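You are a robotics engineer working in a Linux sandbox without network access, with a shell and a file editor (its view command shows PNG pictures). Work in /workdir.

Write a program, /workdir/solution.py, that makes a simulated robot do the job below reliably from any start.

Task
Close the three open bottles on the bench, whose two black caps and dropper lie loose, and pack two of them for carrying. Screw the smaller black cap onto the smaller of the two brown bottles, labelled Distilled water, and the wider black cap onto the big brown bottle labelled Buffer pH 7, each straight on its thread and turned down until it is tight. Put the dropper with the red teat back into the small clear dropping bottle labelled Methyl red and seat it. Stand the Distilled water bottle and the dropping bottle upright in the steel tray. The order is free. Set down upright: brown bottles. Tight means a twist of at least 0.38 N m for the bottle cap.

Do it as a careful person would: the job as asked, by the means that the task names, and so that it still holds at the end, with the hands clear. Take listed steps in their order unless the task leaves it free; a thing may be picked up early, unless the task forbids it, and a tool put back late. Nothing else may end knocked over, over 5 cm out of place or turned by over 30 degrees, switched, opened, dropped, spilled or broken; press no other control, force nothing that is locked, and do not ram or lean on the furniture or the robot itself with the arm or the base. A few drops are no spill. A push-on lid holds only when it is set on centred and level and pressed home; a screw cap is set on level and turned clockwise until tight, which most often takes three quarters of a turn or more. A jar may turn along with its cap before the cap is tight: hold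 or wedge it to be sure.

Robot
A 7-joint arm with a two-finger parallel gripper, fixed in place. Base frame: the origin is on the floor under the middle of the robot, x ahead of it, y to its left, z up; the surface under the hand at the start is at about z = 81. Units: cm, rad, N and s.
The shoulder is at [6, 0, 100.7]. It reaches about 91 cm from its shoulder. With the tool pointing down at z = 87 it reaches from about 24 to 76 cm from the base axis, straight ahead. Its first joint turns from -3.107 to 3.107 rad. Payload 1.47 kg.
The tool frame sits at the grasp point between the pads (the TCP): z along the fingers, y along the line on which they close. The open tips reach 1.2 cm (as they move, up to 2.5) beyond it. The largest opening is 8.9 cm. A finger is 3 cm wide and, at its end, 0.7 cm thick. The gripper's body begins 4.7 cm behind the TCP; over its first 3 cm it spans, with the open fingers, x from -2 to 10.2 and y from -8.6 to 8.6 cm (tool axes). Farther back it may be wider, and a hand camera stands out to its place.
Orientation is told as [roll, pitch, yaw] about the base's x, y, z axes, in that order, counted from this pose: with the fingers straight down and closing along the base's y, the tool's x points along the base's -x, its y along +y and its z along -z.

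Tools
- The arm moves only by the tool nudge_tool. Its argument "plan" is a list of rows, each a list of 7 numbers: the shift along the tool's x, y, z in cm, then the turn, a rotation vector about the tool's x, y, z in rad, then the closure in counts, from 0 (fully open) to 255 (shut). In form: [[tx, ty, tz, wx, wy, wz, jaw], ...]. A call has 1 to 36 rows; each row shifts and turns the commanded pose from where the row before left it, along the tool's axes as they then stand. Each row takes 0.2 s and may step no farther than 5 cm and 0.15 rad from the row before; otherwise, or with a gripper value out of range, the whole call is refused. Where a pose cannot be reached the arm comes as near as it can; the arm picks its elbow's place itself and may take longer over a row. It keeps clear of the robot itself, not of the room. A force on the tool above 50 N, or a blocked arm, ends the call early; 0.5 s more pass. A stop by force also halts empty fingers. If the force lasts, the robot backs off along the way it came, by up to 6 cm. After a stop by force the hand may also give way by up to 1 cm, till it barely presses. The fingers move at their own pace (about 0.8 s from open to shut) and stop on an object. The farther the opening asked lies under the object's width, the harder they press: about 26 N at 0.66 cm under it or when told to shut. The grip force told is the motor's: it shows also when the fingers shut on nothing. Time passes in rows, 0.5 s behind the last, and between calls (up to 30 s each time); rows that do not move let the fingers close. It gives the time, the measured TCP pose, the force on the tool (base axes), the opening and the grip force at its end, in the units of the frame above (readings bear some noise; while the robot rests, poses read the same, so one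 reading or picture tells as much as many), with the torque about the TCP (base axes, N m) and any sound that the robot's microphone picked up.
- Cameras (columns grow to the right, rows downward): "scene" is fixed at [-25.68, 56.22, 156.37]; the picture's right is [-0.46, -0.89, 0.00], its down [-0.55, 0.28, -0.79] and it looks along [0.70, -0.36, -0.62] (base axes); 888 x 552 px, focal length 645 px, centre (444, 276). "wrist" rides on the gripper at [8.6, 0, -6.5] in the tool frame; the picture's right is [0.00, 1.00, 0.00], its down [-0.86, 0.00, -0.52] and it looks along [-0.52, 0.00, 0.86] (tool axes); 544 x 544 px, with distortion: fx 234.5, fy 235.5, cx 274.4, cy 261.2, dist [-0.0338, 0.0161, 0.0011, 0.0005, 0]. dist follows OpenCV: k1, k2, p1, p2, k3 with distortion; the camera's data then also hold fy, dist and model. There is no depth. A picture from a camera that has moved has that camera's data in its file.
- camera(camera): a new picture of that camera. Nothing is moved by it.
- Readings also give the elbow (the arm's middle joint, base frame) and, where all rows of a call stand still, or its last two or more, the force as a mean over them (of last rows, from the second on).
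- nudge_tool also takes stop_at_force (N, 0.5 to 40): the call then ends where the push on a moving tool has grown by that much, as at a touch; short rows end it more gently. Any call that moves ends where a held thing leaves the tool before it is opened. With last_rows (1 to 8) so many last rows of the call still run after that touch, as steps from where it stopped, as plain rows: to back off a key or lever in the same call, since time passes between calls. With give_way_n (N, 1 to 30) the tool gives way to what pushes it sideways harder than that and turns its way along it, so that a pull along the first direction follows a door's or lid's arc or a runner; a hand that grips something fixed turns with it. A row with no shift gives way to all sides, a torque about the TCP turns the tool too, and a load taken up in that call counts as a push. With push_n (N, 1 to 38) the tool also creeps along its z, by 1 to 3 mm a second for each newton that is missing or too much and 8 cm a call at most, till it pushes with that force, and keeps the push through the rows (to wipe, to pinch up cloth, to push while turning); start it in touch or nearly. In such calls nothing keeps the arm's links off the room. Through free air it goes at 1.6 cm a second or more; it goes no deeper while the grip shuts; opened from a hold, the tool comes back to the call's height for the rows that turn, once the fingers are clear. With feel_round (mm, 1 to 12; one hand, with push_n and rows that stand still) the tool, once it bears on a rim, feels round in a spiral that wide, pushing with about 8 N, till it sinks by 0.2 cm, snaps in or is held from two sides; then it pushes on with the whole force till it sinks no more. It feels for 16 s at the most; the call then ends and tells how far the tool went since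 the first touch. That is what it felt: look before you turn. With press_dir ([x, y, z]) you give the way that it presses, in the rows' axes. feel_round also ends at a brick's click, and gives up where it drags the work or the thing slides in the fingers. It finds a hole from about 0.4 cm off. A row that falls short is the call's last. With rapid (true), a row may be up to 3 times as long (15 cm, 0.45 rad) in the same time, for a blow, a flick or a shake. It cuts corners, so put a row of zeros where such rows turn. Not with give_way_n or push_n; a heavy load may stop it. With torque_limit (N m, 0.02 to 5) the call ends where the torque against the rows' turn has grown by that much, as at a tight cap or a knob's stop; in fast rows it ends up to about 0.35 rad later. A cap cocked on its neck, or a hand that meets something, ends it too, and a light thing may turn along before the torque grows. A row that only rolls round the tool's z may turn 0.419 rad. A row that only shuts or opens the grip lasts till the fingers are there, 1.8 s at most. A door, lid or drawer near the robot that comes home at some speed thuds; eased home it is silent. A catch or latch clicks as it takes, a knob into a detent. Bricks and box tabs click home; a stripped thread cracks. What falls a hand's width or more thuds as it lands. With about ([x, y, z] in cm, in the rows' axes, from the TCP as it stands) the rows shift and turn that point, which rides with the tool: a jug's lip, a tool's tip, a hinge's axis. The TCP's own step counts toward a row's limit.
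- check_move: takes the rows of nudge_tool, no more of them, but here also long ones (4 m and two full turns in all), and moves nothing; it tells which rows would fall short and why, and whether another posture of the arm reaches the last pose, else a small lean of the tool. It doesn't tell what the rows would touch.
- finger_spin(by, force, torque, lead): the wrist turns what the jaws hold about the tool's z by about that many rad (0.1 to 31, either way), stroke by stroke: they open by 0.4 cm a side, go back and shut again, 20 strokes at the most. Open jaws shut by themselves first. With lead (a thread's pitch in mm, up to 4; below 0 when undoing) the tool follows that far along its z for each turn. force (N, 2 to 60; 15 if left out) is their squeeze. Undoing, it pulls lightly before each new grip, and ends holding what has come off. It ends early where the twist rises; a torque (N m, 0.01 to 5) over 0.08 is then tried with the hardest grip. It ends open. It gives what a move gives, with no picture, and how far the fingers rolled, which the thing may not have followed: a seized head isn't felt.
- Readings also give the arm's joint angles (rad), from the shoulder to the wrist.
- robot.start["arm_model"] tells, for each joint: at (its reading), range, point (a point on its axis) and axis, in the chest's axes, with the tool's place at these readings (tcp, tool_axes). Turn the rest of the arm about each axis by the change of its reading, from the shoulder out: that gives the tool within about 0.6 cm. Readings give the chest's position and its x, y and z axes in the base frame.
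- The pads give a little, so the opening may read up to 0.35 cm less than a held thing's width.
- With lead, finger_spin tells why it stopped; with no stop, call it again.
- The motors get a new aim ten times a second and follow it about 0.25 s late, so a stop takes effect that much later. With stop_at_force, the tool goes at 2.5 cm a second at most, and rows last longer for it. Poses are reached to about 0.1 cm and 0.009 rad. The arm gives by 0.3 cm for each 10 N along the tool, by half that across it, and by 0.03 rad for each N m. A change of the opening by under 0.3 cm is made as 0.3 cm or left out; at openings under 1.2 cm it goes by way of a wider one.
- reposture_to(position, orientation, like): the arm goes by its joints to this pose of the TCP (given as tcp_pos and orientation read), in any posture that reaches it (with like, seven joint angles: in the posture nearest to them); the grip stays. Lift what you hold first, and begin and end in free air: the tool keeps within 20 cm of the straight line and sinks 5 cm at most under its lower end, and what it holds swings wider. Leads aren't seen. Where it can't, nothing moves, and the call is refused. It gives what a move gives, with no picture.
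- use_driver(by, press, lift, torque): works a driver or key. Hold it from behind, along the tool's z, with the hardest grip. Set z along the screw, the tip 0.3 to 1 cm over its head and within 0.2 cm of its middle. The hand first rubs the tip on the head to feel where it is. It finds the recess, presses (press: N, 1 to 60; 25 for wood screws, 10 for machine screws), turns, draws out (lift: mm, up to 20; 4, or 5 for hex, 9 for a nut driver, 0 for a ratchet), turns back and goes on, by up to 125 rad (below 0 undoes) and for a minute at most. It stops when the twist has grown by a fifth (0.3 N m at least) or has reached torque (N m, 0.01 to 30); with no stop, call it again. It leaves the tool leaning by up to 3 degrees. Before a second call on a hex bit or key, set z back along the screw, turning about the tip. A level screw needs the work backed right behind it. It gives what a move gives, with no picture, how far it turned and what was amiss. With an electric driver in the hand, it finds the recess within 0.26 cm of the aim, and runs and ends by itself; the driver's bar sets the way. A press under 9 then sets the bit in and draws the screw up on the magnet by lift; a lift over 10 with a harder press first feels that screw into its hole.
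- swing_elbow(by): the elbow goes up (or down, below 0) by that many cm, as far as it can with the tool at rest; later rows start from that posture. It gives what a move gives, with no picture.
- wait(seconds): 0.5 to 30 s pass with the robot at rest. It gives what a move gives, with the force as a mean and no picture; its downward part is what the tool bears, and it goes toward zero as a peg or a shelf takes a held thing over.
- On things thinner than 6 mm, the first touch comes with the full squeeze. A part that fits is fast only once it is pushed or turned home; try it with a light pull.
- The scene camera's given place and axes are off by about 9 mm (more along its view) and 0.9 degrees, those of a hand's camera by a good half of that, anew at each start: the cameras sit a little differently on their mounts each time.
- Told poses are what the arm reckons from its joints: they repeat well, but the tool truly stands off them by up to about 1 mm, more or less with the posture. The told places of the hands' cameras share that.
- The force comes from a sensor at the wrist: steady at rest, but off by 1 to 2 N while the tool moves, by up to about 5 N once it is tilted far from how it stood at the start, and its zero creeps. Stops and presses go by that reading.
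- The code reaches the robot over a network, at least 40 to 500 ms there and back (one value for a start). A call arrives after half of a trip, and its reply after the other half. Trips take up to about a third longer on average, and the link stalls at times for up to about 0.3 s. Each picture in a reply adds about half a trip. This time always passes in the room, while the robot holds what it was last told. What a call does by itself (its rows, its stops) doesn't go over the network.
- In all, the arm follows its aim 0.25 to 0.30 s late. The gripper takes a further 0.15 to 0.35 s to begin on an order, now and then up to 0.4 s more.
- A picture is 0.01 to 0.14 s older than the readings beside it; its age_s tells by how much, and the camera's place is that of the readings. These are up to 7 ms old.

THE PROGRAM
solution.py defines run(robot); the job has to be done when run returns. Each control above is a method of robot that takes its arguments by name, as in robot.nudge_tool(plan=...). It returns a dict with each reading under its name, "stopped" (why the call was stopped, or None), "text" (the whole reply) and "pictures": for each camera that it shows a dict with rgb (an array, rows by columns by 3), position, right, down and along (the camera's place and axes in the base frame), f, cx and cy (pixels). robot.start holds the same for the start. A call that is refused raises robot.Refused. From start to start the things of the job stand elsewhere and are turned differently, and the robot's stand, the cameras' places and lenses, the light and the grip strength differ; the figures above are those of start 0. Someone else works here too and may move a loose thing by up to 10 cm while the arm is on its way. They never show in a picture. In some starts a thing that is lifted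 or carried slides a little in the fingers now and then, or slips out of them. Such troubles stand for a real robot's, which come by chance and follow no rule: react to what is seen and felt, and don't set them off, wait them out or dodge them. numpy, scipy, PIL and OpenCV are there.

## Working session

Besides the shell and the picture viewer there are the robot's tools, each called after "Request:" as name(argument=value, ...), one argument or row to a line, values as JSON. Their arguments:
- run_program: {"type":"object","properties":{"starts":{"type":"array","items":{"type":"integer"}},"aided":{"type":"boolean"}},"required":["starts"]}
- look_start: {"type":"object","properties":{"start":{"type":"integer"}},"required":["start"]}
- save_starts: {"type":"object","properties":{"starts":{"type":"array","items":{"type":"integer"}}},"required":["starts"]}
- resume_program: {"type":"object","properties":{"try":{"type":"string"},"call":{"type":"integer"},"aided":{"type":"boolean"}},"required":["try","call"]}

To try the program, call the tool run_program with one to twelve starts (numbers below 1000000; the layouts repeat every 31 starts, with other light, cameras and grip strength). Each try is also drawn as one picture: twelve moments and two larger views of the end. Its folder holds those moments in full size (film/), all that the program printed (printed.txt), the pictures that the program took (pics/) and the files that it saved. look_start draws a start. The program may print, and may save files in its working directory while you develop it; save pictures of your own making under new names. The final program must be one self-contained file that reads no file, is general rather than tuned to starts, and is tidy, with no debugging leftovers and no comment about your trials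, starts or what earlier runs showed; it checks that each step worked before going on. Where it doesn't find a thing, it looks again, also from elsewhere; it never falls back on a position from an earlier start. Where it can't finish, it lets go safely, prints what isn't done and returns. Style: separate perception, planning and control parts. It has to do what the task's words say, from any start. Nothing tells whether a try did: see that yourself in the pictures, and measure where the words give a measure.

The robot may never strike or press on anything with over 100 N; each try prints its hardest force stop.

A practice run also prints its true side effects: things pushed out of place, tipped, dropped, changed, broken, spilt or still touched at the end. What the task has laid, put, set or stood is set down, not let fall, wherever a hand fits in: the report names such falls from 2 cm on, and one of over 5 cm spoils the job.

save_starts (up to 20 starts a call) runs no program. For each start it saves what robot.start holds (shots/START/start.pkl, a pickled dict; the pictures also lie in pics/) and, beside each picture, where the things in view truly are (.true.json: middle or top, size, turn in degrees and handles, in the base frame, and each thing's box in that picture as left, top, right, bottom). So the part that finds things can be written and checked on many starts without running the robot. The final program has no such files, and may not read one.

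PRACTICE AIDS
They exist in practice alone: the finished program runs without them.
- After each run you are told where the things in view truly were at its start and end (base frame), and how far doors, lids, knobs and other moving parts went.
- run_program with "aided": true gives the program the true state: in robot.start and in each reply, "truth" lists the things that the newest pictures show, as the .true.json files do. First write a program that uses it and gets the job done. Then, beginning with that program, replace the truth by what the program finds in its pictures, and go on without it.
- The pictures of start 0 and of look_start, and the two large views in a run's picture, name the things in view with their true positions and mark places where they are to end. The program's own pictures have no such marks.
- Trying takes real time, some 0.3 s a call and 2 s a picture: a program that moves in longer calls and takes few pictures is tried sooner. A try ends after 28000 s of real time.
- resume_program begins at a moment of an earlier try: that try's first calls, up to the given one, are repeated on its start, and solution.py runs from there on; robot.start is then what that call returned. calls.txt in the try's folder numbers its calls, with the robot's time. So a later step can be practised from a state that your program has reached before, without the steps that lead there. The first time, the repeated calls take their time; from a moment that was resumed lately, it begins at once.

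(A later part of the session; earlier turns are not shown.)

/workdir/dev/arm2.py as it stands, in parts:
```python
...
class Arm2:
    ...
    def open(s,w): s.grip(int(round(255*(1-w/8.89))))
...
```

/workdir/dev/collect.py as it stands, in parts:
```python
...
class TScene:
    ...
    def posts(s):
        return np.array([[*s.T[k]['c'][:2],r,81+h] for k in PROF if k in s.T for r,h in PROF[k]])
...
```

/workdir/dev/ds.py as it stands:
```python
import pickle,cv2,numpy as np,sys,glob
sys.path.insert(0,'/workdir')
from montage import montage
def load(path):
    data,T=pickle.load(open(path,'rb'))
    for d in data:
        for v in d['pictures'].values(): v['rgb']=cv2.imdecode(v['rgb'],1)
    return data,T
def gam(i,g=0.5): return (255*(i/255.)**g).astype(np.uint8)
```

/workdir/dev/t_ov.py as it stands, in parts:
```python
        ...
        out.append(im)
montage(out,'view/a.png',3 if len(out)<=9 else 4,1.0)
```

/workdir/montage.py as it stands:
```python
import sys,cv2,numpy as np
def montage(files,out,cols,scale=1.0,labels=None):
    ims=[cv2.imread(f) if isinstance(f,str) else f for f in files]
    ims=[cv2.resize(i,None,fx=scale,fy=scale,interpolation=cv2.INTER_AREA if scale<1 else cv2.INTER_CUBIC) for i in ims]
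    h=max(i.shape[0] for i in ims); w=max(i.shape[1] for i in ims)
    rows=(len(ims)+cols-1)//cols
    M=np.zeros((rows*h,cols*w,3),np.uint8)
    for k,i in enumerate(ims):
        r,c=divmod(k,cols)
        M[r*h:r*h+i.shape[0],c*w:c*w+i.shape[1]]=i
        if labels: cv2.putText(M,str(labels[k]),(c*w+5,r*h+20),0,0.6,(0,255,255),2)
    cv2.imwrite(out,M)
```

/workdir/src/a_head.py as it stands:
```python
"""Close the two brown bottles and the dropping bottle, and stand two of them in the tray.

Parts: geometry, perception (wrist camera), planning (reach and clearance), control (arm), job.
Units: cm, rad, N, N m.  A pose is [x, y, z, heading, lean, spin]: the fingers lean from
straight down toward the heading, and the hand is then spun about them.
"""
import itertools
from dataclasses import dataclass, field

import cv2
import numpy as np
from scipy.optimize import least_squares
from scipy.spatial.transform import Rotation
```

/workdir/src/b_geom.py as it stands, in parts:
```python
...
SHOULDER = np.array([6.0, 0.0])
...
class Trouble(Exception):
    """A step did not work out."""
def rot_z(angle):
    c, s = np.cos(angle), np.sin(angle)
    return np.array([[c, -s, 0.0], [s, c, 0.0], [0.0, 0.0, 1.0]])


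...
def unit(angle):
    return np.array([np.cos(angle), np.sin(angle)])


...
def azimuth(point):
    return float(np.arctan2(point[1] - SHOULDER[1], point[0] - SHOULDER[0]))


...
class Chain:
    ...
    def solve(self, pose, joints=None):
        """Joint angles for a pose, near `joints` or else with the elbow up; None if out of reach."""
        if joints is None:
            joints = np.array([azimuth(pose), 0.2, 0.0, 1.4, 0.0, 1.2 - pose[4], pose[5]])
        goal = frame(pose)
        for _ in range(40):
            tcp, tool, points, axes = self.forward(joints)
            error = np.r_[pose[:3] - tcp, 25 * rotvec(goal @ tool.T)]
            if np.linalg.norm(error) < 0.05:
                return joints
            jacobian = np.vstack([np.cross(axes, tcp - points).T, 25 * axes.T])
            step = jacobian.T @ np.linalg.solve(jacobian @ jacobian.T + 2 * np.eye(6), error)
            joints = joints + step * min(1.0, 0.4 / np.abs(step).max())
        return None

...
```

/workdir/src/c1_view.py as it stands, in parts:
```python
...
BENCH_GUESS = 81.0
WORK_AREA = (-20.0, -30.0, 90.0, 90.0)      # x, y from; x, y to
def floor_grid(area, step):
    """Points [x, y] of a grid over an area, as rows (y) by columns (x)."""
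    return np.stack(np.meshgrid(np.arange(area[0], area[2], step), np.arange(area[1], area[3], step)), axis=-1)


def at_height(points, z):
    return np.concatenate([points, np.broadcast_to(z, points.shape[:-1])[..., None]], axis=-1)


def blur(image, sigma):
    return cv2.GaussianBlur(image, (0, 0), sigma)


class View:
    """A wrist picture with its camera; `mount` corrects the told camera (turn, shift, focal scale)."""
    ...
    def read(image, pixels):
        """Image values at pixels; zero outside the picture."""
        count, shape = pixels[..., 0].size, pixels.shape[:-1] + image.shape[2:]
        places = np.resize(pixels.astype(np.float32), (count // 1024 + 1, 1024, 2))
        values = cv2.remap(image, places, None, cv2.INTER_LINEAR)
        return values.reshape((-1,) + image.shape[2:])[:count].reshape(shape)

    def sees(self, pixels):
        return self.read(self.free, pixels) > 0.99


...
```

```bash
cd /workdir && cat > src/c2_find.py <<'EOF'

@dataclass(frozen=True)
class Shape:
    """A round, upright thing: the rings (radius, height) of its outline and the cylinders that hold it."""
    rings: tuple
    posts: tuple

    @property
    def height(self):
        return self.posts[-1][1]


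BUFFER = Shape(((5.0, 1.0), (5.0, 15.0), (4.87, 16.3), (4.54, 17.4), (3.9, 18.4), (2.9, 19.2)),
               ((5.0, 17.5), (4.3, 19.2), (2.9, 20.0), (2.2, 22.7)))
WATER = Shape(((3.95, 1.0), (3.95, 12.3), (3.83, 13.3), (3.48, 14.4), (2.78, 15.3)),
              ((4.0, 14.4), (3.4, 15.5), (2.5, 16.3), (1.8, 19.2)))
VIAL = Shape(((2.66, 0.3), (2.66, 4.9), (2.46, 5.7), (1.96, 6.35), (1.38, 8.35)),
             ((2.55, 5.7), (2.1, 6.4), (1.35, 8.4)))
SMALL_CAP = Shape(((1.7, 0.0), (1.7, 2.7)), ((1.75, 2.7),))
WIDE_CAP = Shape(((2.13, 0.0), (2.13, 2.7)), ((2.2, 2.7),))
TRAY_HALF, TRAY_RIM, TRAY_FLOOR = np.array([11.0, 8.0]), 4.2, 0.35
DROPPER_HALF, DROPPER_AXIS = 5.55, 1.1


def outline(view, rings, foot):
    """Points on the outline of a round thing as the view sees it, with their pixels and outward normals."""
    around = unit(np.linspace(0, 2 * np.pi, 72, endpoint=False)).T
    points = np.concatenate([at_height(r * around, z) for r, z in rings]) + foot
    seen = (points - view.place) @ view.axes.T
    if seen[:, 2].min() < 2.0:
        return np.zeros((0, 3)), np.zeros((0, 2)), np.zeros((0, 2))
    flat = seen[:, :2] / seen[:, 2:]
    hull = cv2.convexHull(flat.astype(np.float32), clockwise=False, returnPoints=False).ravel()
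    hull = np.r_[hull, hull[0]]
    along = np.r_[0, np.cumsum(np.linalg.norm(np.diff(flat[hull], axis=0), axis=1))] * view.focal[0]
    marks = np.linspace(0, along[-1], int(np.clip(along[-1] / 2.5, 16, 200)), endpoint=False)
    weighted = np.c_[points[hull], np.ones(len(hull))] / seen[hull, 2:]
    spread = np.stack([np.interp(marks, along, column) for column in weighted.T], axis=1)
    points = spread[:, :3] / spread[:, 3:]
    pixels = view.pixels(points)
    tangents = np.roll(pixels, -1, axis=0) - np.roll(pixels, 1, axis=0)
    normals = tangents[:, ::-1] * [1, -1] / (np.linalg.norm(tangents, axis=1, keepdims=True) + 1e-9)
    return points, pixels, normals


def edge_profiles(view, pixels, normals, span):
    """How much an edge along the outline stands out from what lies beyond it, every half pixel across it."""
    offsets = np.arange(-span, span + 0.25, 0.5)
    slope = view.read(view.slope, pixels[:, None] + normals[:, None] * offsets[:, None])
    across = np.linalg.norm(slope[..., :3] * normals[:, None, :1] + slope[..., 3:] * normals[:, None, 1:], axis=2)
    edges = across ** 2 / (np.sum(slope ** 2, axis=2) + 0.06 ** 2) * np.sqrt(across / (across + 0.25))
    return edges - cv2.blur(edges, (13, 1), anchor=(1, 0))


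def slide_outline(views, shape, foot, reach, step):
    """Slide a shape over a level square round `foot`; gives the best foot and its score."""
    shifts = floor_grid((-reach, -reach, reach + step / 2, reach + step / 2), step).reshape(-1, 2)
    total, count = np.zeros(len(shifts)), 0
    for view in views:
        points, pixels, normals = outline(view, shape.rings, foot)
        seen = view.sees(pixels)
        if seen.sum() < 6:
            continue
        points, pixels, normals = points[seen], pixels[seen], normals[seen]
        gain = np.stack([np.sum((view.pixels(points + 0.1 * e) - pixels) * normals, axis=1) / 0.1
                         for e in np.eye(3)[:2]], axis=1)
        span = 6.0 + np.ceil(np.abs(gain).sum(axis=1).max() * (reach + step))
        columns = (2 * (gain @ shifts.T + span)).astype(np.float32)
        rows = np.repeat(np.arange(len(pixels), dtype=np.float32)[:, None], len(shifts), axis=1)
        total += cv2.remap(edge_profiles(view, pixels, normals, span), columns, rows, cv2.INTER_LINEAR).sum(axis=0)
        count += len(pixels)
    best = int(np.argmax(total))
    return foot + np.r_[shifts[best], 0.0], float(total[best] / (count + 15))


def fit_round(views, shape, foot, reach):
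    foot, _ = slide_outline(views, shape, foot, reach, max(0.06, reach / 16))
    return slide_outline(views, shape, foot, 0.3, 0.02)


def redness(view):
    r, g, b = np.moveaxis(view.colour, 2, 0)
    return np.clip((r - np.maximum(g, b) - 0.3) / 0.3, 0, 1) * np.clip((r - 4.1) / 0.3, 0, 1)


def brownness(view):
    r, _, b = np.moveaxis(blur(view.colour, 1.5), 2, 0)
    return np.clip((r - b - 0.06) / 0.15, 0, 1) * np.clip((4.3 - r) / 0.3, 0, 1)


def brightness(view):
    return np.clip((view.grey - 4.2) / 0.6, 0, 1)


def ridges(view):
    return np.clip((view.grey - blur(view.grey, 8.0)) / 0.35, -0.3, 1)


def level_map(views, images, z, grid, prior=0.3):
    """Mean of one image per view over the views that see each grid point at the level z."""
    points, total, count = at_height(grid, z), 0.0, prior
    for view, image in zip(views, images):
        pixels = view.pixels(points)
        seen = view.sees(pixels)
        total, count = total + view.read(image, pixels) * seen, count + seen
    return (total / count).astype(np.float32)


def peaks(score, grid, count, apart):
    """The highest places of a map that lie some way apart."""
    score, found = score.copy(), []
    for _ in range(count):
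        place = grid[np.unravel_index(np.argmax(score), score.shape)]
        score[np.linalg.norm(grid - place, axis=2) < apart] = -np.inf
        found.append(place)
    return found


def square(centre, half):
    return centre[0] - half, centre[1] - half, centre[0] + half, centre[1] + half


def tinted_places(views, tint, levels, size, count):
    """Places over which the views agree on a tint."""
    grid, images = floor_grid(WORK_AREA, 0.5), [tint(view) for view in views]
    votes = np.mean([level_map(views, images, z, grid, prior=1.0) for z in levels], axis=0)
    return peaks(blur(votes, size), grid, count, 3.0 * size)


def ringed_places(views, r, z, count):
    """Places where the views agree on a ring of edges at the level z."""
    step = 0.15
    grid, total, seen = floor_grid(WORK_AREA, step), 0.0, 1.0
    offsets = floor_grid((-20, -20, 21, 21), 1.0) @ [step, 1j * step]
    band = np.exp(-((np.abs(offsets) - r) / 0.15) ** 2)
    ring = band * np.exp(2j * np.angle(offsets)) / band.sum()
    for view in views:
        pixels = view.pixels(at_height(grid, z))
        grey, shown = view.read(view.grey, pixels), view.sees(pixels)
        slope = cv2.Sobel(grey, -1, 1, 0, scale=0.125) + 1j * cv2.Sobel(grey, -1, 0, 1, scale=0.125)
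        total, seen = total + shown * slope ** 2 / (np.abs(slope) ** 2 + 0.02 ** 2), seen + shown
    edges = total / seen
    return peaks(cv2.filter2D(edges.real, -1, ring.real) + cv2.filter2D(edges.imag, -1, ring.imag), grid, count, 2.0)


def match_flat(maps, grid, pattern, half, angles):
    """Best place, angle and score of a flat pattern(along, across) that gives one weight image per map."""
    step = grid[0, 1, 0] - grid[0, 0, 0]
    count = int(half / step)
    offsets, best = floor_grid((-count, -count, count + 1, count + 1), 1.0) * step, (None, 0.0, -np.inf)
    for angle in angles:
        weights = pattern(offsets @ unit(angle), offsets @ unit(angle + np.pi / 2))
        score = sum(cv2.filter2D(image, -1, weight, borderType=cv2.BORDER_CONSTANT)
                    for image, weight in zip(maps, weights))
        where = np.unravel_index(np.argmax(score), score.shape)
        if score[where] > best[2]:
            best = grid[where], float(angle), float(score[where])
    return best


def contrast(inside, outside):
    return inside / inside.sum() - outside / outside.sum()


def tray_pattern(along, across):
    corner = np.stack([np.abs(along), np.abs(across)], axis=-1) - (TRAY_HALF - 2.5)
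    out = np.linalg.norm(np.maximum(corner, 0), axis=-1) + np.minimum(corner.max(axis=-1), 0) - 2.5
    return [contrast(np.exp(-((out + 0.4) / 0.35) ** 2), np.exp(-((out - 0.5) / 0.35) ** 2))]


def dropper_pattern(along, across):
    def band(first, last, width):
        return np.clip((np.minimum(along - first, last - along) + 0.1) / 0.2, 0, 1) * np.exp(-(across / width) ** 4)
    teat, glass = band(-5.5, -2.65, 0.7), band(-2.3, -0.45, 0.65) + band(-0.45, 5.4, 0.3)
    return [0.5 * contrast(teat, np.maximum(band(-6.3, -1.8, 1.5) - teat, 0)),
            0.5 * contrast(glass, np.maximum(band(-0.4, 6.2, 1.0) - glass, 0))]


def fit_tray(views, bench, near=None):
    """Middle, direction of the long side and score."""
    images = [brightness(view) for view in views]
    if near is None:
        grid = floor_grid(WORK_AREA, 0.4)
        near = match_flat([level_map(views, images, bench + TRAY_RIM, grid)], grid, tray_pattern, 14.5,
                          np.arange(0, np.pi, 0.06))
    grid = floor_grid(square(near[0], 16.0), 0.12)
    return match_flat([level_map(views, images, bench + TRAY_RIM, grid, 0.01)], grid, tray_pattern, 14.5,
                      near[1] + np.arange(-0.08, 0.081, 0.01))


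def fit_dropper(views, z, near):
    """Middle, direction of the tip and score of the dropper lying at the level z near a place."""
    images = [[tint(view) for view in views] for tint in (redness, ridges)]
    angles, half = np.arange(-np.pi, np.pi, 0.06), 11.0
    for step in (0.15, 0.05):
        grid = floor_grid(square(near, half), step)
        maps = [level_map(views, layer, z, grid, 0.01) for layer in images]
        near, angle, score = match_flat(maps, grid, dropper_pattern, 6.5, angles)
        angles, half = angle + np.arange(-0.06, 0.061, 0.01), 7.0
    return near, angle, score

EOF
cat > dev/t_det.py <<'EOF'
exec(open('dev/ds.py').read())
exec(''.join(open('src/'+f).read() for f in('a_head.py','b_geom.py','c1_view.py','c2_find.py')))
import time
np.set_printoptions(precision=2,suppress=True,linewidth=170)
cal=pickle.load(open('dev/cal.pkl','rb')); SH={'buffer':BUFFER,'water':WATER,'vial':VIAL,'cap_s':SMALL_CAP,'cap_b':WIDE_CAP}
for f,(m,b) in cal.items():
    data,T=load(f); V=[(d['tag'],View(d,m)) for d in data]; sv=[v for t,v in V if t=='survey']; t0=time.time(); out=[f[9:16]]
    C={'buffer':tinted_places(sv,brownness,b+np.array([11,14,17]),2.0,6),'vial':tinted_places(sv,redness,b+np.array([1.5,3]),1.0,5)}
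    C['water']=C['buffer']; C['cap_s']=ringed_places(sv,1.7,b+2.95,5); C['cap_b']=ringed_places(sv,2.13,b+2.95,5); t1=time.time()
    for k,sh in SH.items():
        c=np.r_[T[k]['c'][:2],b+(0.35 if 'cap' in k else 0)]
        R=[fit_round(sv,sh,np.r_[p,c[2]],2.5 if k in('buffer','water') else 1.0) for p in C[k]]
        i=int(np.argmax([r[1] for r in R])); fs=max([r[1] for r in R if np.linalg.norm(r[0]-c)>1.5]+[0])
        out.append('%s #%d c%.1f e%.2f s%.2f/%.2f'%(k[-3:],i,np.linalg.norm(C[k][i]-c[:2]),np.linalg.norm(R[i][0]-c),R[i][1],fs))
    t2=time.time(); p,a,s=fit_tray(sv,b); out.append('tray %s %.1f %.2f'%(p-T['tray']['c'][:2],np.degrees(a),s)); t3=time.time()
    R=[fit_dropper(sv,b+1.1,p) for p in tinted_places(sv,redness,[b+1.1],.7,3)]; p,a,s=max(R,key=lambda r:r[2]); fs=max([r[2] for r in R if np.linalg.norm(r[0]-p)>2]+[0])
    out.append('drp %s %.1f %.2f/%.2f'%(p-T['dropper']['c'][:2],np.degrees(a),s,fs)); t4=time.time()
    cv=[v for t,v in V if t=='dropper']
    if cv: p,a,s=fit_dropper(cv,b+1.1,p); out.append('close %s %.1f %.2f'%(p-T['dropper']['c'][:2],np.degrees(a),s))
    print(' | '.join(out))
print(t1-t0,t2-t1,t3-t2,t4-t3)
EOF
python dev/t_det.py
```

```text
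start3/ | fer #1 c0.7 e0.15 s0.33/0.06 | ter #0 c2.1 e0.11 s0.27/0.09 | ial #0 c1.3 e0.11 s0.36/0.04 | p_s #0 c0.0 e0.01 s0.37/0.21 | p_b #0 c0.0 e0.09 s0.35/0.24 | tray [ 0.9  -4.18] 44.1 0.38 | drp [ 0.05 -0.05] 45.2 0.87/0.36 | close [ 0.05 -0.1 ] 45.2 0.86
start9/ | fer #0 c2.8 e0.08 s0.26/0.09 | ter #1 c2.4 e0.22 s0.18/0.11 | ial #0 c0.8 e0.17 s0.37/0.05 | p_s #0 c0.1 e0.07 s0.31/0.25 | p_b #0 c0.1 e0.07 s0.30/0.22 | tray [ 4.06 -0.92] 45.3 0.38 | drp [-0.05  0.05] 45.2 0.80/0.36 | close [-0.1  -0.05] 45.2 0.86
start10 | fer #0 c0.7 e0.15 s0.28/0.07 | ter #1 c0.2 e0.12 s0.27/0.11 | ial #0 c1.0 e0.04 s0.36/0.05 | p_s #0 c0.1 e0.04 s0.38/0.22 | p_b #0 c0.1 e0.10 s0.35/0.25 | tray [ 4.18 -1.04] 45.3 0.38 | drp [ 0.   -0.05] 45.2 0.88/0.35
start31 | fer #0 c2.5 e0.22 s0.26/0.11 | ter #2 c2.5 e0.10 s0.25/0.09 | ial #1 c1.2 e0.11 s0.31/0.06 | p_s #0 c0.0 e0.05 s0.36/0.22 | p_b #0 c0.2 e0.18 s0.35/0.24 | tray [ 0.92 -4.28] 44.1 0.38 | drp [ 0.05 -0.  ] 45.2 0.86/0.33 | close [ 0.05 -0.  ] 45.2 0.91
start32 | fer #2 c3.0 e0.21 s0.25/0.11 | ter #0 c1.5 e0.08 s0.28/0.08 | ial #0 c0.9 e0.04 s0.36/0.07 | p_s #0 c0.1 e0.08 s0.36/0.16 | p_b #0 c0.1 e0.05 s0.34/0.24 | tray [ 0.96 -4.2 ] 44.7 0.38 | drp [0.  0.1] 45.2 0.84/0.00 | close [0.05 0.1 ] 45.2 0.90
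start33 | fer #1 c2.6 e0.14 s0.29/0.10 | ter #0 c0.8 e0.26 s0.23/0.11 | ial #0 c1.4 e0.15 s0.38/0.06 | p_s #0 c0.2 e0.21 s0.37/0.18 | p_b #0 c0.2 e0.26 s0.33/0.24 | tray [ 1.24 -0.04] 134.6 0.40 | drp [0.05 0.15] 44.6 0.81/0.33 | close [0.05 0.1 ] 45.2 0.90
start35 | fer #2 c1.4 e0.35 s0.25/0.08 | ter #1 c0.4 e0.10 s0.25/0.10 | ial #0 c1.5 e0.25 s0.31/0.04 | p_s #0 c0.1 e0.14 s0.35/0.18 | p_b #0 c0.2 e0.18 s0.33/0.23 | tray [27.12 34.28] -0.6 0.39 | drp [ 0.05 -0.05] 45.2 0.82/0.35 | close [ 0.1 -0.1] 45.2 0.88
start36 | fer #0 c3.7 e0.10 s0.22/0.06 | ter #1 c1.1 e0.03 s0.28/0.07 | ial #0 c1.0 e0.07 s0.31/0.06 | p_s #0 c0.1 e0.07 s0.36/0.24 | p_b #0 c0.0 e0.08 s0.32/0.24 | tray [ 4.32 -0.9 ] 45.3 0.38 | drp [ 0. -0.] 45.2 0.81/0.28 | close [ 0.05 -0.  ] 45.2 0.91
start37 | fer #2 c2.8 e0.10 s0.31/0.08 | ter #1 c0.6 e0.02 s0.28/0.07 | ial #0 c1.3 e0.13 s0.31/0.08 | p_s #0 c0.2 e0.19 s0.38/0.23 | p_b #0 c0.2 e0.16 s0.36/0.25 | tray [ 1.08 -4.24] 44.7 0.39 | drp [0.05 0.05] 45.2 0.86/0.26 | close [0.05 0.05] 45.2 0.92
start38 | fer #0 c2.4 e0.13 s0.22/0.10 | ter #1 c1.2 e0.20 s0.26/0.08 | ial #0 c0.8 e0.06 s0.26/0.05 | p_s #0 c0.1 e0.05 s0.37/0.21 | p_b #0 c0.0 e0.06 s0.34/0.24 | tray [ 1.2  -0.14] 134.6 0.40 | drp [-0.1 -0. ] 45.2 0.83/0.30 | close [-0.1 -0. ] 45.2 0.87
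start39 | fer #2 c2.3 e0.07 s0.29/0.09 | ter #1 c0.6 e0.05 s0.28/0.08 | ial #0 c0.8 e0.16 s0.35/0.05 | p_s #0 c0.1 e0.16 s0.36/0.20 | p_b #0 c0.1 e0.14 s0.34/0.24 | tray [27.12 34.8 ] -0.0 0.29 | drp [-0.1  0.1] 45.2 0.86/0.30 | close [-0.05  0.05] 45.2 0.89
start42 | fer #1 c3.2 e0.30 s0.24/0.07 | ter #0 c0.5 e0.18 s0.26/0.07 | ial #0 c1.1 e0.10 s0.36/0.04 | p_s #0 c0.2 e0.09 s0.37/0.19 | p_b #0 c0.1 e0.16 s0.34/0.24 | tray [ 1.26 -0.04] 134.6 0.39 | drp [ 0.05 -0.  ] 45.2 0.85/0.32 | close [ 0. -0.] 45.2 0.90
start44 | fer #1 c2.0 e0.20 s0.26/0.06 | ter #0 c2.0 e0.14 s0.27/0.08 | ial #1 c1.3 e0.13 s0.35/0.04 | p_s #0 c0.1 e0.15 s0.36/0.19 | p_b #0 c0.2 e0.25 s0.31/0.24 | tray [ 1.  -4.3] 44.7 0.37 | drp [ 0.15 -0.05] 45.2 0.85/0.33 | close [ 0.1 -0. ] 45.2 0.90
start45 | fer #0 c1.8 e0.46 s0.23/0.07 | ter #1 c0.1 e0.11 s0.25/0.11 | ial #1 c0.8 e0.28 s0.33/0.05 | p_s #0 c0.2 e0.21 s0.33/0.21 | p_b #0 c0.2 e0.16 s0.29/0.22 | tray [ 4.12 -1.06] 45.3 0.37 | drp [-0.05 -0.1 ] 45.2 0.82/0.42 | close [ 0.   -0.05] 45.2 0.91
start46 | fer #2 c3.3 e0.02 s0.26/0.08 | ter #3 c3.5 e0.05 s0.28/0.08 | ial #0 c0.5 e0.11 s0.23/0.07 | p_s #0 c0.1 e0.06 s0.37/0.22 | p_b #0 c0.0 e0.05 s0.34/0.24 | tray [ 1.2  -0.14] 134.6 0.41 | drp [-0.05 -0.1 ] 45.2 0.84/0.30 | close [ 0.  -0.1] 45.2 0.90
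1.9257631301879883 0.8312070369720459 0.617206335067749 4.687486410140991
```

```bash
cd /workdir && cat > dev/t_tray.py <<'EOF'
exec(open('dev/ds.py').read())
exec(''.join(open('src/'+f).read() for f in('a_head.py','b_geom.py','c1_view.py','c2_find.py')))
cal=pickle.load(open('dev/cal.pkl','rb')); f='runs/020_start3/data.pkl'; m,b=cal[f]; data,T=load(f)
V=[View(d,m) for d in data if d['tag'] in('cap_s','cap_b')]; c=T['tray']['c'][:2]; out=[]
g=floor_grid((-13,-10,13,10),.04); G=c+g[...,:1]*unit(3*np.pi/4)+g[...,1:]*unit(np.pi/4)
for z in (4.2,3.8,4.6,0.4):
    im=level_map(V,[np.exp(v.grey)-10 for v in V],b+z,G,.01); im=cv2.cvtColor(gam(np.clip(im,0,255),.7),cv2.COLOR_GRAY2BGR)
    for k in range(-12,13): im[::10,int((k+13)/.04)]=(0,255,0); cv2.putText(im,str(k),(int((k+13)/.04)-5,12),0,.35,(0,255,255),1)
    for k in range(-9,10): im[int((k+10)/.04),::10]=(0,255,0); cv2.putText(im,str(k),(0,int((k+10)/.04)),0,.35,(0,255,255),1)
    out.append(im)
montage(out,'view/a.png',2,1.0,[4.2,3.8,4.6,.4])
EOF
python dev/t_tray.py
```

```text
(no output)
```

View /workdir/view/a.png

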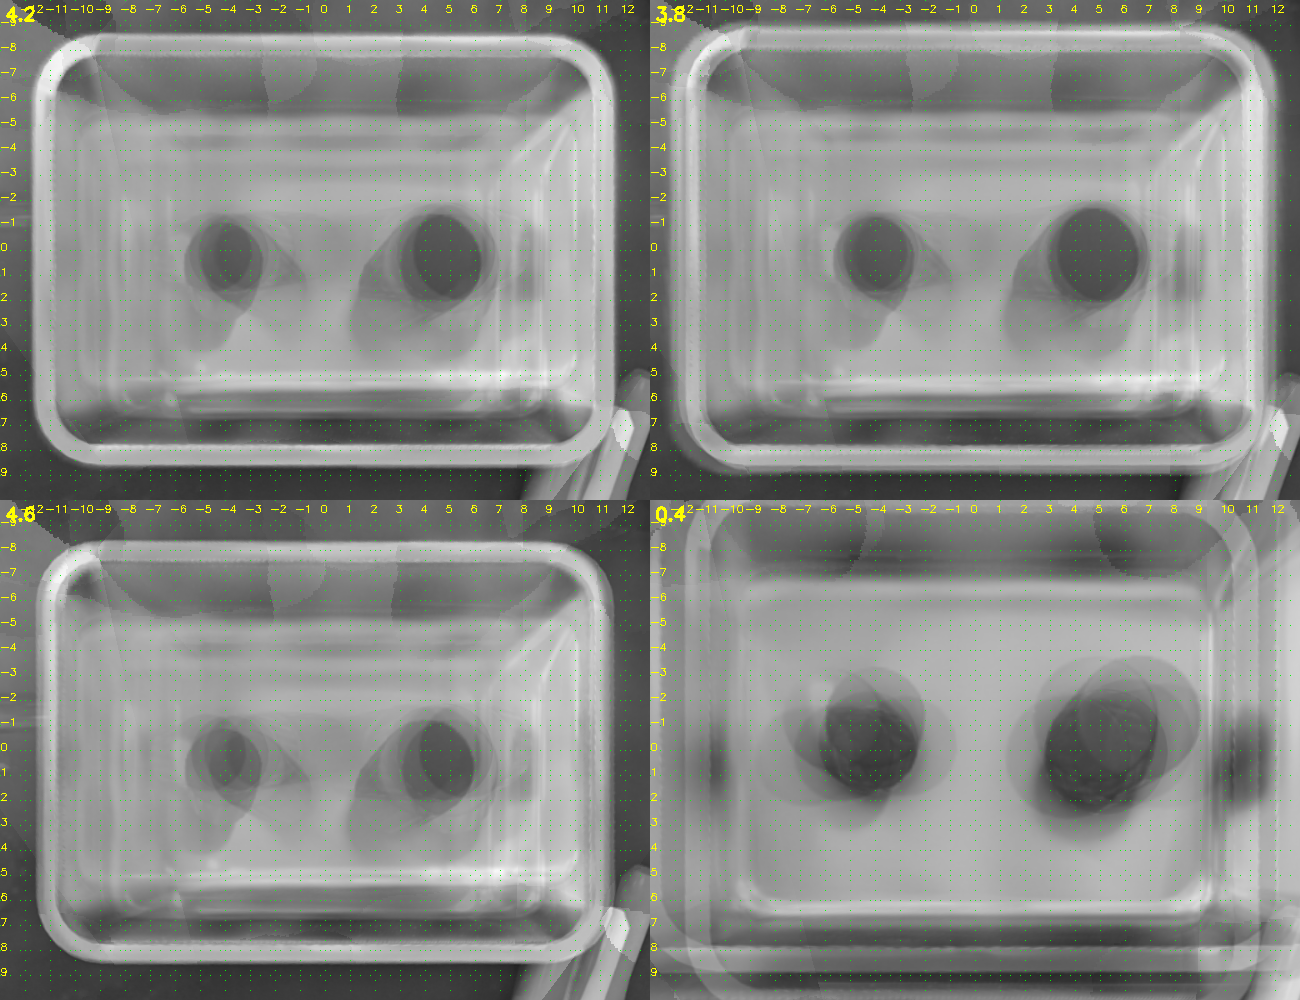

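```bash
cd /workdir && python - <<'EOF'
s=open('src/c2_find.py').read()
s=s.replace("np.array([11.0, 8.0])","np.array([11.6, 8.6])").replace("(TRAY_HALF - 2.5)","(TRAY_HALF - 2.7)").replace("0) - 2.5\n","0) - 2.7\n").replace("tray_pattern, 14.5","tray_pattern, 15.0").replace("square(near[0], 16.0)","square(near[0], 17.0)")
s=s.replace('''    foot, _ = slide_outline(views, shape, foot, reach, max(0.06, reach / 16))
    return''','''    while reach > 0.3:
        foot, _ = slide_outline(views, shape, foot, reach, reach / 20)
        reach /= 4
    return''')
i=s.index("@dataclass(frozen=True)"); j=s.index("def outline(")
s=s[:i]+'''@dataclass(frozen=True)
class Shape:
    """A round, upright thing; heights count from its foot."""
    rings: tuple            # (radius, height) of its outline
    posts: tuple            # (radius, top) of cylinders that hold it
    grip_width: float       # width where it is gripped
    grip_floor: float       # the fingers stay above this

    @property
    def height(self):
        return self.posts[-1][1]

    @property
    def girth(self):
        return self.posts[0][0]


WATER, BUFFER, VIAL = "Distilled water bottle", "Buffer bottle", "dropping bottle"
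SMALL_CAP, WIDE_CAP, DROPPER, TRAY = "small cap", "wide cap", "dropper", "tray"
LID_OF = {WATER: SMALL_CAP, BUFFER: WIDE_CAP, VIAL: DROPPER}
SHAPES = {
    BUFFER: Shape(((5.0, 1.0), (5.0, 15.0), (4.87, 16.3), (4.54, 17.4), (3.9, 18.4), (2.9, 19.2)),
                  ((5.0, 17.5), (4.3, 19.2), (2.9, 20.0), (2.2, 22.7)), 3.35, 20.55),
    WATER: Shape(((3.95, 1.0), (3.95, 12.3), (3.83, 13.3), (3.48, 14.4), (2.78, 15.3)),
                 ((4.0, 14.4), (3.4, 15.5), (2.5, 16.3), (1.8, 19.2)), 2.45, 17.0),
    VIAL: Shape(((2.66, 0.3), (2.66, 4.9), (2.46, 5.7), (1.96, 6.35), (1.38, 8.35)),
                ((2.55, 5.7), (2.1, 6.4), (1.35, 8.4)), 2.5, 7.05),
    SMALL_CAP: Shape(((1.7, 0.0), (1.7, 2.7)), ((1.75, 2.7),), 3.38, 0.4),
    WIDE_CAP: Shape(((2.13, 0.0), (2.13, 2.7)), ((2.2, 2.7),), 4.2, 0.4),
}
LID_RISE = {WATER: 0.35, BUFFER: 0.35, VIAL: 3.95}      # how much taller a bottle is once closed
TRAY_HALF, TRAY_RIM, TRAY_FLOOR = np.array([11.6, 8.6]), 4.2, 0.35
DROPPER_HALF, DROPPER_AXIS = 5.55, 1.1


'''+s[j:]
open('src/c2_find.py','w').write(s)
s=open('src/b_geom.py').read()
s=s.replace("1.2 - pose[4], pose[5]])","1.2 - pose[4],\n                               pose[5] - (pose[3] - azimuth(pose)) * np.cos(pose[4])])")
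open('src/b_geom.py','w').write(s)
EOF
cat > src/c3_scene.py <<'EOF'

@dataclass
class Place:
    foot: np.ndarray            # middle of the underside
    heading: float = 0.0        # dropper: toward its tip; tray: along its long side


class Scene:
    """Where the things stand, as found in the pictures."""

    SURE = {WATER: 0.14, BUFFER: 0.14, VIAL: 0.14, SMALL_CAP: 0.12, WIDE_CAP: 0.12, DROPPER: 0.55, TRAY: 0.45}

    def __init__(self):
        self.bench, self.mount = BENCH_GUESS, np.zeros(7)
        self.places, self.closed = {}, set()
        self.cells = floor_grid(WORK_AREA, 1.0)
        self.bare = np.zeros(self.cells.shape[:2], bool)
        self.clutter = np.zeros((0, 4))

    def foot(self, name):
        if name not in self.places:
            raise Trouble(f"the {name} was not found")
        return self.places[name].foot

    def height(self, name):
        return SHAPES[name].height + (LID_RISE[name] if name in self.closed else 0.0)

    def grip_width(self, name):
        capped = name in self.closed and name != VIAL
        return SHAPES[LID_OF[name] if capped else name].grip_width

    def tray_axes(self):
        return rot_z(self.places[TRAY].heading)[:2, :2]

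    def in_tray(self, point, inset=2.0):
        if TRAY not in self.places:
            return False
        return bool(np.all(np.abs((point[:2] - self.foot(TRAY)[:2]) @ self.tray_axes()) < TRAY_HALF - inset))

    def standing_at(self, point):
        return np.r_[point[:2], self.bench + (TRAY_FLOOR if self.in_tray(point) else 0.0)]

    def posts_of(self, name):
        """Upright cylinders [x, y, r, top] that hold a thing."""
        foot, heading = self.places[name].foot, self.places[name].heading
        if name == TRAY:
            side = np.linspace(-1, 1, 19)
            rim = [(a, b) for a in side for b in (-1, 1)] + [(a, b) for a in (-1, 1) for b in side[1:-1]]
            return [[*(foot[:2] + self.tray_axes() @ ((TRAY_HALF - 0.7) * point)), 0.8, self.bench + TRAY_RIM]
                    for point in rim]
        if name == DROPPER:
            return [[*(foot[:2] + s * unit(heading)), 1.0, foot[2] + 2.2] for s in np.linspace(-4.8, 4.8, 7)]
        posts = [[*foot[:2], r, foot[2] + top] for r, top in SHAPES[name].posts]
        if name in self.closed:
            posts.append([*foot[:2], 1.1 if name == VIAL else posts[-1][2], foot[2] + self.height(name)])
        return posts

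    def posts(self, without=()):
        posts = [post for name in self.places if name not in without for post in self.posts_of(name)]
        return np.vstack([np.reshape(posts, (-1, 4)), self.clutter])

    def best_round(self, views, names, places, reach):
        """Give each of these look-alike things the place where its outline fits best."""
        fits = [(*fit_round(views, SHAPES[name], self.standing_at(place), reach), name)
                for place in places for name in names]
        taken = []
        for foot, score, name in sorted(fits, key=lambda fit: -fit[1]):
            apart = all(np.linalg.norm(foot - other) > 1.5 * SHAPES[name].girth for other in taken)
            if name not in self.places and score > self.SURE[name] and apart:
                self.places[name] = Place(self.standing_at(foot))
                taken.append(foot)
                LOG('found', name, foot.round(2), round(score, 2))

    def survey(self, views, loose):
        """Find the tray, the bottles, the lids that lie loose and whatever else stands about."""
        self.places, bench = {}, self.bench
        middle, heading, score = fit_tray(views, bench)
        LOG('found tray', middle.round(2), round(heading, 2), round(score, 2))
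        if score > self.SURE[TRAY]:
            self.places[TRAY] = Place(np.r_[middle, bench], heading)
        self.best_round(views, (BUFFER, WATER), tinted_places(views, brownness, bench + np.r_[11, 14, 17], 2.0, 7), 4.0)
        self.best_round(views, (VIAL,), tinted_places(views, redness, bench + np.r_[1.5, 3.0], 1.0, 5), 2.0)
        caps = [cap for cap in (SMALL_CAP, WIDE_CAP) if cap in loose]
        rings = [place for cap in caps for place in ringed_places(views, SHAPES[cap].rings[0][0], bench + 2.85, 5)]
        self.best_round(views, caps, [place for place in rings if self.is_open_ground(place)], 0.8)
        if DROPPER in loose:
            fits = [fit_dropper(views, bench + DROPPER_AXIS, place)
                    for place in tinted_places(views, redness, [bench + DROPPER_AXIS], 0.7, 3)]
            middle, heading, score = max(fits, key=lambda fit: fit[2])
            LOG('found dropper', middle.round(2), round(heading, 2), round(score, 2))
            if score > self.SURE[DROPPER]:
                self.places[DROPPER] = Place(self.standing_at(middle), heading)
        self.map_bench(views)

    def is_open_ground(self, point):
        return all(np.linalg.norm(point - self.foot(name)[:2]) > SHAPES[name].girth + 1.0
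                   for name in LID_OF if name in self.places)

    def refit(self, name, views):
        """Measure a thing's place anew; gives how far that lies from the old one, or None if it is gone."""
        old = self.places[name]
        if name == DROPPER:
            middle, heading, score = fit_dropper(views, old.foot[2] + DROPPER_AXIS, old.foot[:2])
            new = Place(np.r_[middle, old.foot[2]], heading)
        elif name == TRAY:
            middle, heading, score = fit_tray(views, self.bench, (old.foot[:2], old.heading))
            new = Place(np.r_[middle, old.foot[2]], heading)
        else:
            foot, score = fit_round(views, SHAPES[name], old.foot, 1.0)
            new = Place(foot)
        LOG('refit', name, len(views), new.foot.round(2), round(score, 2))
        if score < 0.8 * self.SURE[name]:
            return None
        self.places[name] = new
        return float(np.linalg.norm(new.foot - old.foot))

    def shows_teat(self, views):
        """Whether the dropper's red teat stands on the dropping bottle."""
        grid = floor_grid(square(self.foot(VIAL), 0.6), 0.2)
        images = [redness(view) for view in views]
        votes = np.mean([level_map(views, images, self.foot(VIAL)[2] + z, grid, 0.01) for z in (10.5, 11.5)], axis=0)
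        LOG('teat', votes.max())
        return votes.max() > 0.7

    def hidden_by_known(self, view):
        """1 where a picture shows one of the things that were found, or the hand."""
        hidden = (view.free < 1).astype(np.uint8)
        around = unit(np.linspace(0, 2 * np.pi, 16, endpoint=False)).T
        for name in self.places:
            corners = np.concatenate([at_height(np.add((x, y), (r + 0.5) * around), z)
                                      for x, y, r, top in self.posts_of(name) for z in (self.bench, top)])
            cv2.fillConvexPoly(hidden, cv2.convexHull(view.pixels(corners).astype(np.int32)), 1)
        return hidden

    def map_bench(self, views):
        """Which cells of the bench are bare, and how tall the things on the others may be."""
        levels = np.arange(0.0, 14.0, 1.0)
        plain, odd = np.zeros((2, len(levels), *self.bare.shape))
        for view in views:
            bright = cv2.morphologyEx((view.grey > 4.45).astype(np.uint8), cv2.MORPH_CLOSE, np.ones((9, 9), np.uint8))
            known = 1 - self.hidden_by_known(view)
            kinds = np.dstack([known * (1 - bright), known * bright]).astype(np.float32)
            votes = view.read(kinds, view.pixels(np.stack([at_height(self.cells, self.bench + z) for z in levels])))
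            plain, odd = plain + votes[..., 0], odd + votes[..., 1]
        sure = (plain[0] > 1.5) & (plain[0] > 4 * odd[0]) & (np.linalg.norm(self.cells - SHOULDER, axis=2) > 28)
        sure = cv2.morphologyEx(sure.astype(np.uint8), cv2.MORPH_OPEN, np.ones((5, 5), np.uint8))
        top = np.zeros_like(sure)
        if sure.any():
            cv2.fillConvexPoly(top, cv2.convexHull(cv2.findNonZero(sure)), 1)
        top = cv2.erode(top, np.ones((3, 3), np.uint8)) > 0
        solid = np.cumprod((odd > 1.5) & (odd > 3 * plain), axis=0).sum(axis=0) * top
        self.bare = top & (solid == 0)
        cells = self.cells[solid > 0]
        self.clutter = np.c_[cells, np.full(len(cells), 0.8), self.bench + solid[solid > 0] + 1.0]

EOF
cat > dev/t_scene.py <<'EOF'
exec(open('dev/ds.py').read())
exec(''.join(open('src/'+f).read() for f in('a_head.py','b_geom.py','c1_view.py','c2_find.py','c3_scene.py')))
import time
LOG=lambda *a:None
np.set_printoptions(precision=2,suppress=True,linewidth=170)
cal=pickle.load(open('dev/cal.pkl','rb')); K={'buffer':BUFFER,'water':WATER,'vial':VIAL,'cap_s':SMALL_CAP,'cap_b':WIDE_CAP,'tray':TRAY,'dropper':DROPPER}; out=[]
for f,(m,b) in cal.items():
    data,T=load(f); sv=[View(d,m) for d in data if d['tag']=='survey']
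    for n in (7,4):
        sc=Scene(); sc.bench=b; t=time.time(); sc.survey(sv[:n],{SMALL_CAP,WIDE_CAP,DROPPER})
        print(f[9:16],n,' '.join('%s %s'%(k,'%.2f'%np.linalg.norm(sc.foot(v)[:2]-T[k]['c'][:2]) if v in sc.places else 'MISSING') for k,v in K.items()),len(sc.clutter),sc.shows_teat(sv[:n]),'%.1fs'%(time.time()-t))
        im=np.zeros(sc.bare.shape+(3,),np.uint8); im[sc.bare]=70
        for x,y,r,top in sc.posts(): cv2.circle(im,(int(round(x+20)),int(round(y+30))),int(r),(255-int((top-81)*11),min(255,int((top-81)*18)),0 if r==.8 else 255),-1)
        if len(out)<12: out.append(im[::-1].copy())
montage(out,'view/a.png',4,3.0)
EOF
python dev/t_scene.py
```

```text
start3/ 7 buffer 0.14 water 0.10 vial 0.13 cap_s 0.02 cap_b 0.10 tray 0.08 dropper 0.07 631 False 9.4s
start3/ 4 buffer 0.11 water 0.05 vial 0.15 cap_s 0.04 cap_b 0.11 tray 0.08 dropper 0.07 424 False 7.9s
start9/ 7 buffer 0.11 water 0.21 vial 0.22 cap_s 0.08 cap_b 0.02 tray 0.18 dropper 0.07 656 False 8.6s
start9/ 4 buffer 0.11 water 0.08 vial 0.23 cap_s 0.08 cap_b 0.05 tray 0.18 dropper 0.07 406 False 6.1s
start10 7 buffer 0.16 water 0.11 vial 0.06 cap_s 0.04 cap_b 0.08 tray 0.16 dropper 0.05 602 False 8.6s
start10 4 buffer 0.15 water 0.20 vial 0.06 cap_s 0.02 cap_b 0.06 tray 0.16 dropper 0.05 393 False 5.6s
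start31 7 buffer 0.21 water 0.11 vial 0.11 cap_s 0.07 cap_b 0.17 tray 0.04 dropper 0.05 484 False 7.6s
start31 4 buffer 0.22 water 0.05 vial 0.08 cap_s 0.08 cap_b 0.17 tray 0.16 dropper 0.05 333 False 7.9s
start32 7 buffer 0.22 water 0.05 vial 0.05 cap_s 0.09 cap_b 0.04 tray 0.08 dropper 0.10 324 False 9.5s
start32 4 buffer 0.14 water 0.14 vial 0.10 cap_s 0.08 cap_b 0.04 tray 0.08 dropper 0.05 252 False 6.2s
start33 7 buffer 0.22 water 0.28 vial 0.13 cap_s 0.23 cap_b 0.26 tray 0.24 dropper 0.16 420 False 7.3s
start33 4 buffer 0.18 water 0.29 vial 0.13 cap_s 0.21 cap_b 0.26 tray 0.24 dropper 0.16 291 False 5.6s
start35 7 buffer 0.35 water 0.10 vial 0.25 cap_s 0.14 cap_b 0.19 tray 0.27 dropper 0.07 321 False 7.4s
start35 4 buffer 0.35 water 0.21 vial 0.25 cap_s 0.14 cap_b 0.21 tray 0.27 dropper 0.11 201 False 6.2s
start36 7 buffer 0.11 water 0.04 vial 0.07 cap_s 0.08 cap_b 0.12 tray 0.13 dropper 0.00 521 False 6.7s
start36 4 buffer 0.07 water 0.07 vial 0.16 cap_s 0.07 cap_b 0.12 tray 0.13 dropper 0.00 319 False 6.7s
start37 7 buffer 0.07 water 0.00 vial 0.11 cap_s 0.16 cap_b 0.18 tray 0.13 dropper 0.07 540 False 8.3s
start37 4 buffer 0.05 water 0.11 vial 0.11 cap_s 0.16 cap_b 0.17 tray 0.13 dropper MISSING 508 False 6.6s
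start38 7 buffer 0.05 water 0.10 vial 0.02 cap_s 0.03 cap_b 0.07 tray 0.06 dropper 0.10 553 False 8.4s
start38 4 buffer 0.11 water 0.21 vial 0.03 cap_s 0.04 cap_b 0.07 tray 0.06 dropper 0.05 414 False 7.9s
start39 7 buffer 0.05 water 0.05 vial 0.14 cap_s 0.15 cap_b 0.12 tray 0.06 dropper 0.14 329 False 8.9s
start39 4 buffer 0.05 water 0.07 vial 0.14 cap_s 0.15 cap_b 0.10 tray 0.06 dropper 0.14 276 True 6.0s
start42 7 buffer 0.19 water 0.15 vial 0.10 cap_s 0.11 cap_b 0.17 tray 0.15 dropper 0.05 430 False 8.9s
start42 4 buffer 0.10 water 0.20 vial 0.09 cap_s 0.11 cap_b 0.14 tray 0.15 dropper 0.05 268 False 5.9s
start44 7 buffer 0.21 water 0.14 vial 0.09 cap_s 0.18 cap_b 0.25 tray 0.17 dropper 0.16 347 False 6.9s
start44 4 buffer 0.21 water 0.18 vial 0.09 cap_s 0.17 cap_b 0.22 tray 0.17 dropper 0.16 313 False 5.7s
start45 7 buffer 0.46 water 0.11 vial 0.25 cap_s 0.18 cap_b 0.12 tray 0.27 dropper 0.11 368 False 9.5s
start45 4 buffer 0.41 water 0.16 vial 0.22 cap_s 0.16 cap_b 0.08 tray 0.27 dropper 0.11 303 False 7.5s
start46 7 buffer 0.05 water 0.05 vial 0.10 cap_s 0.04 cap_b 0.08 tray 0.06 dropper 0.11 382 False 9.1s
start46 4 buffer 0.05 water 0.18 vial 0.10 cap_s 0.04 cap_b 0.05 tray 0.06 dropper 0.10 272 False 7.0s
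```

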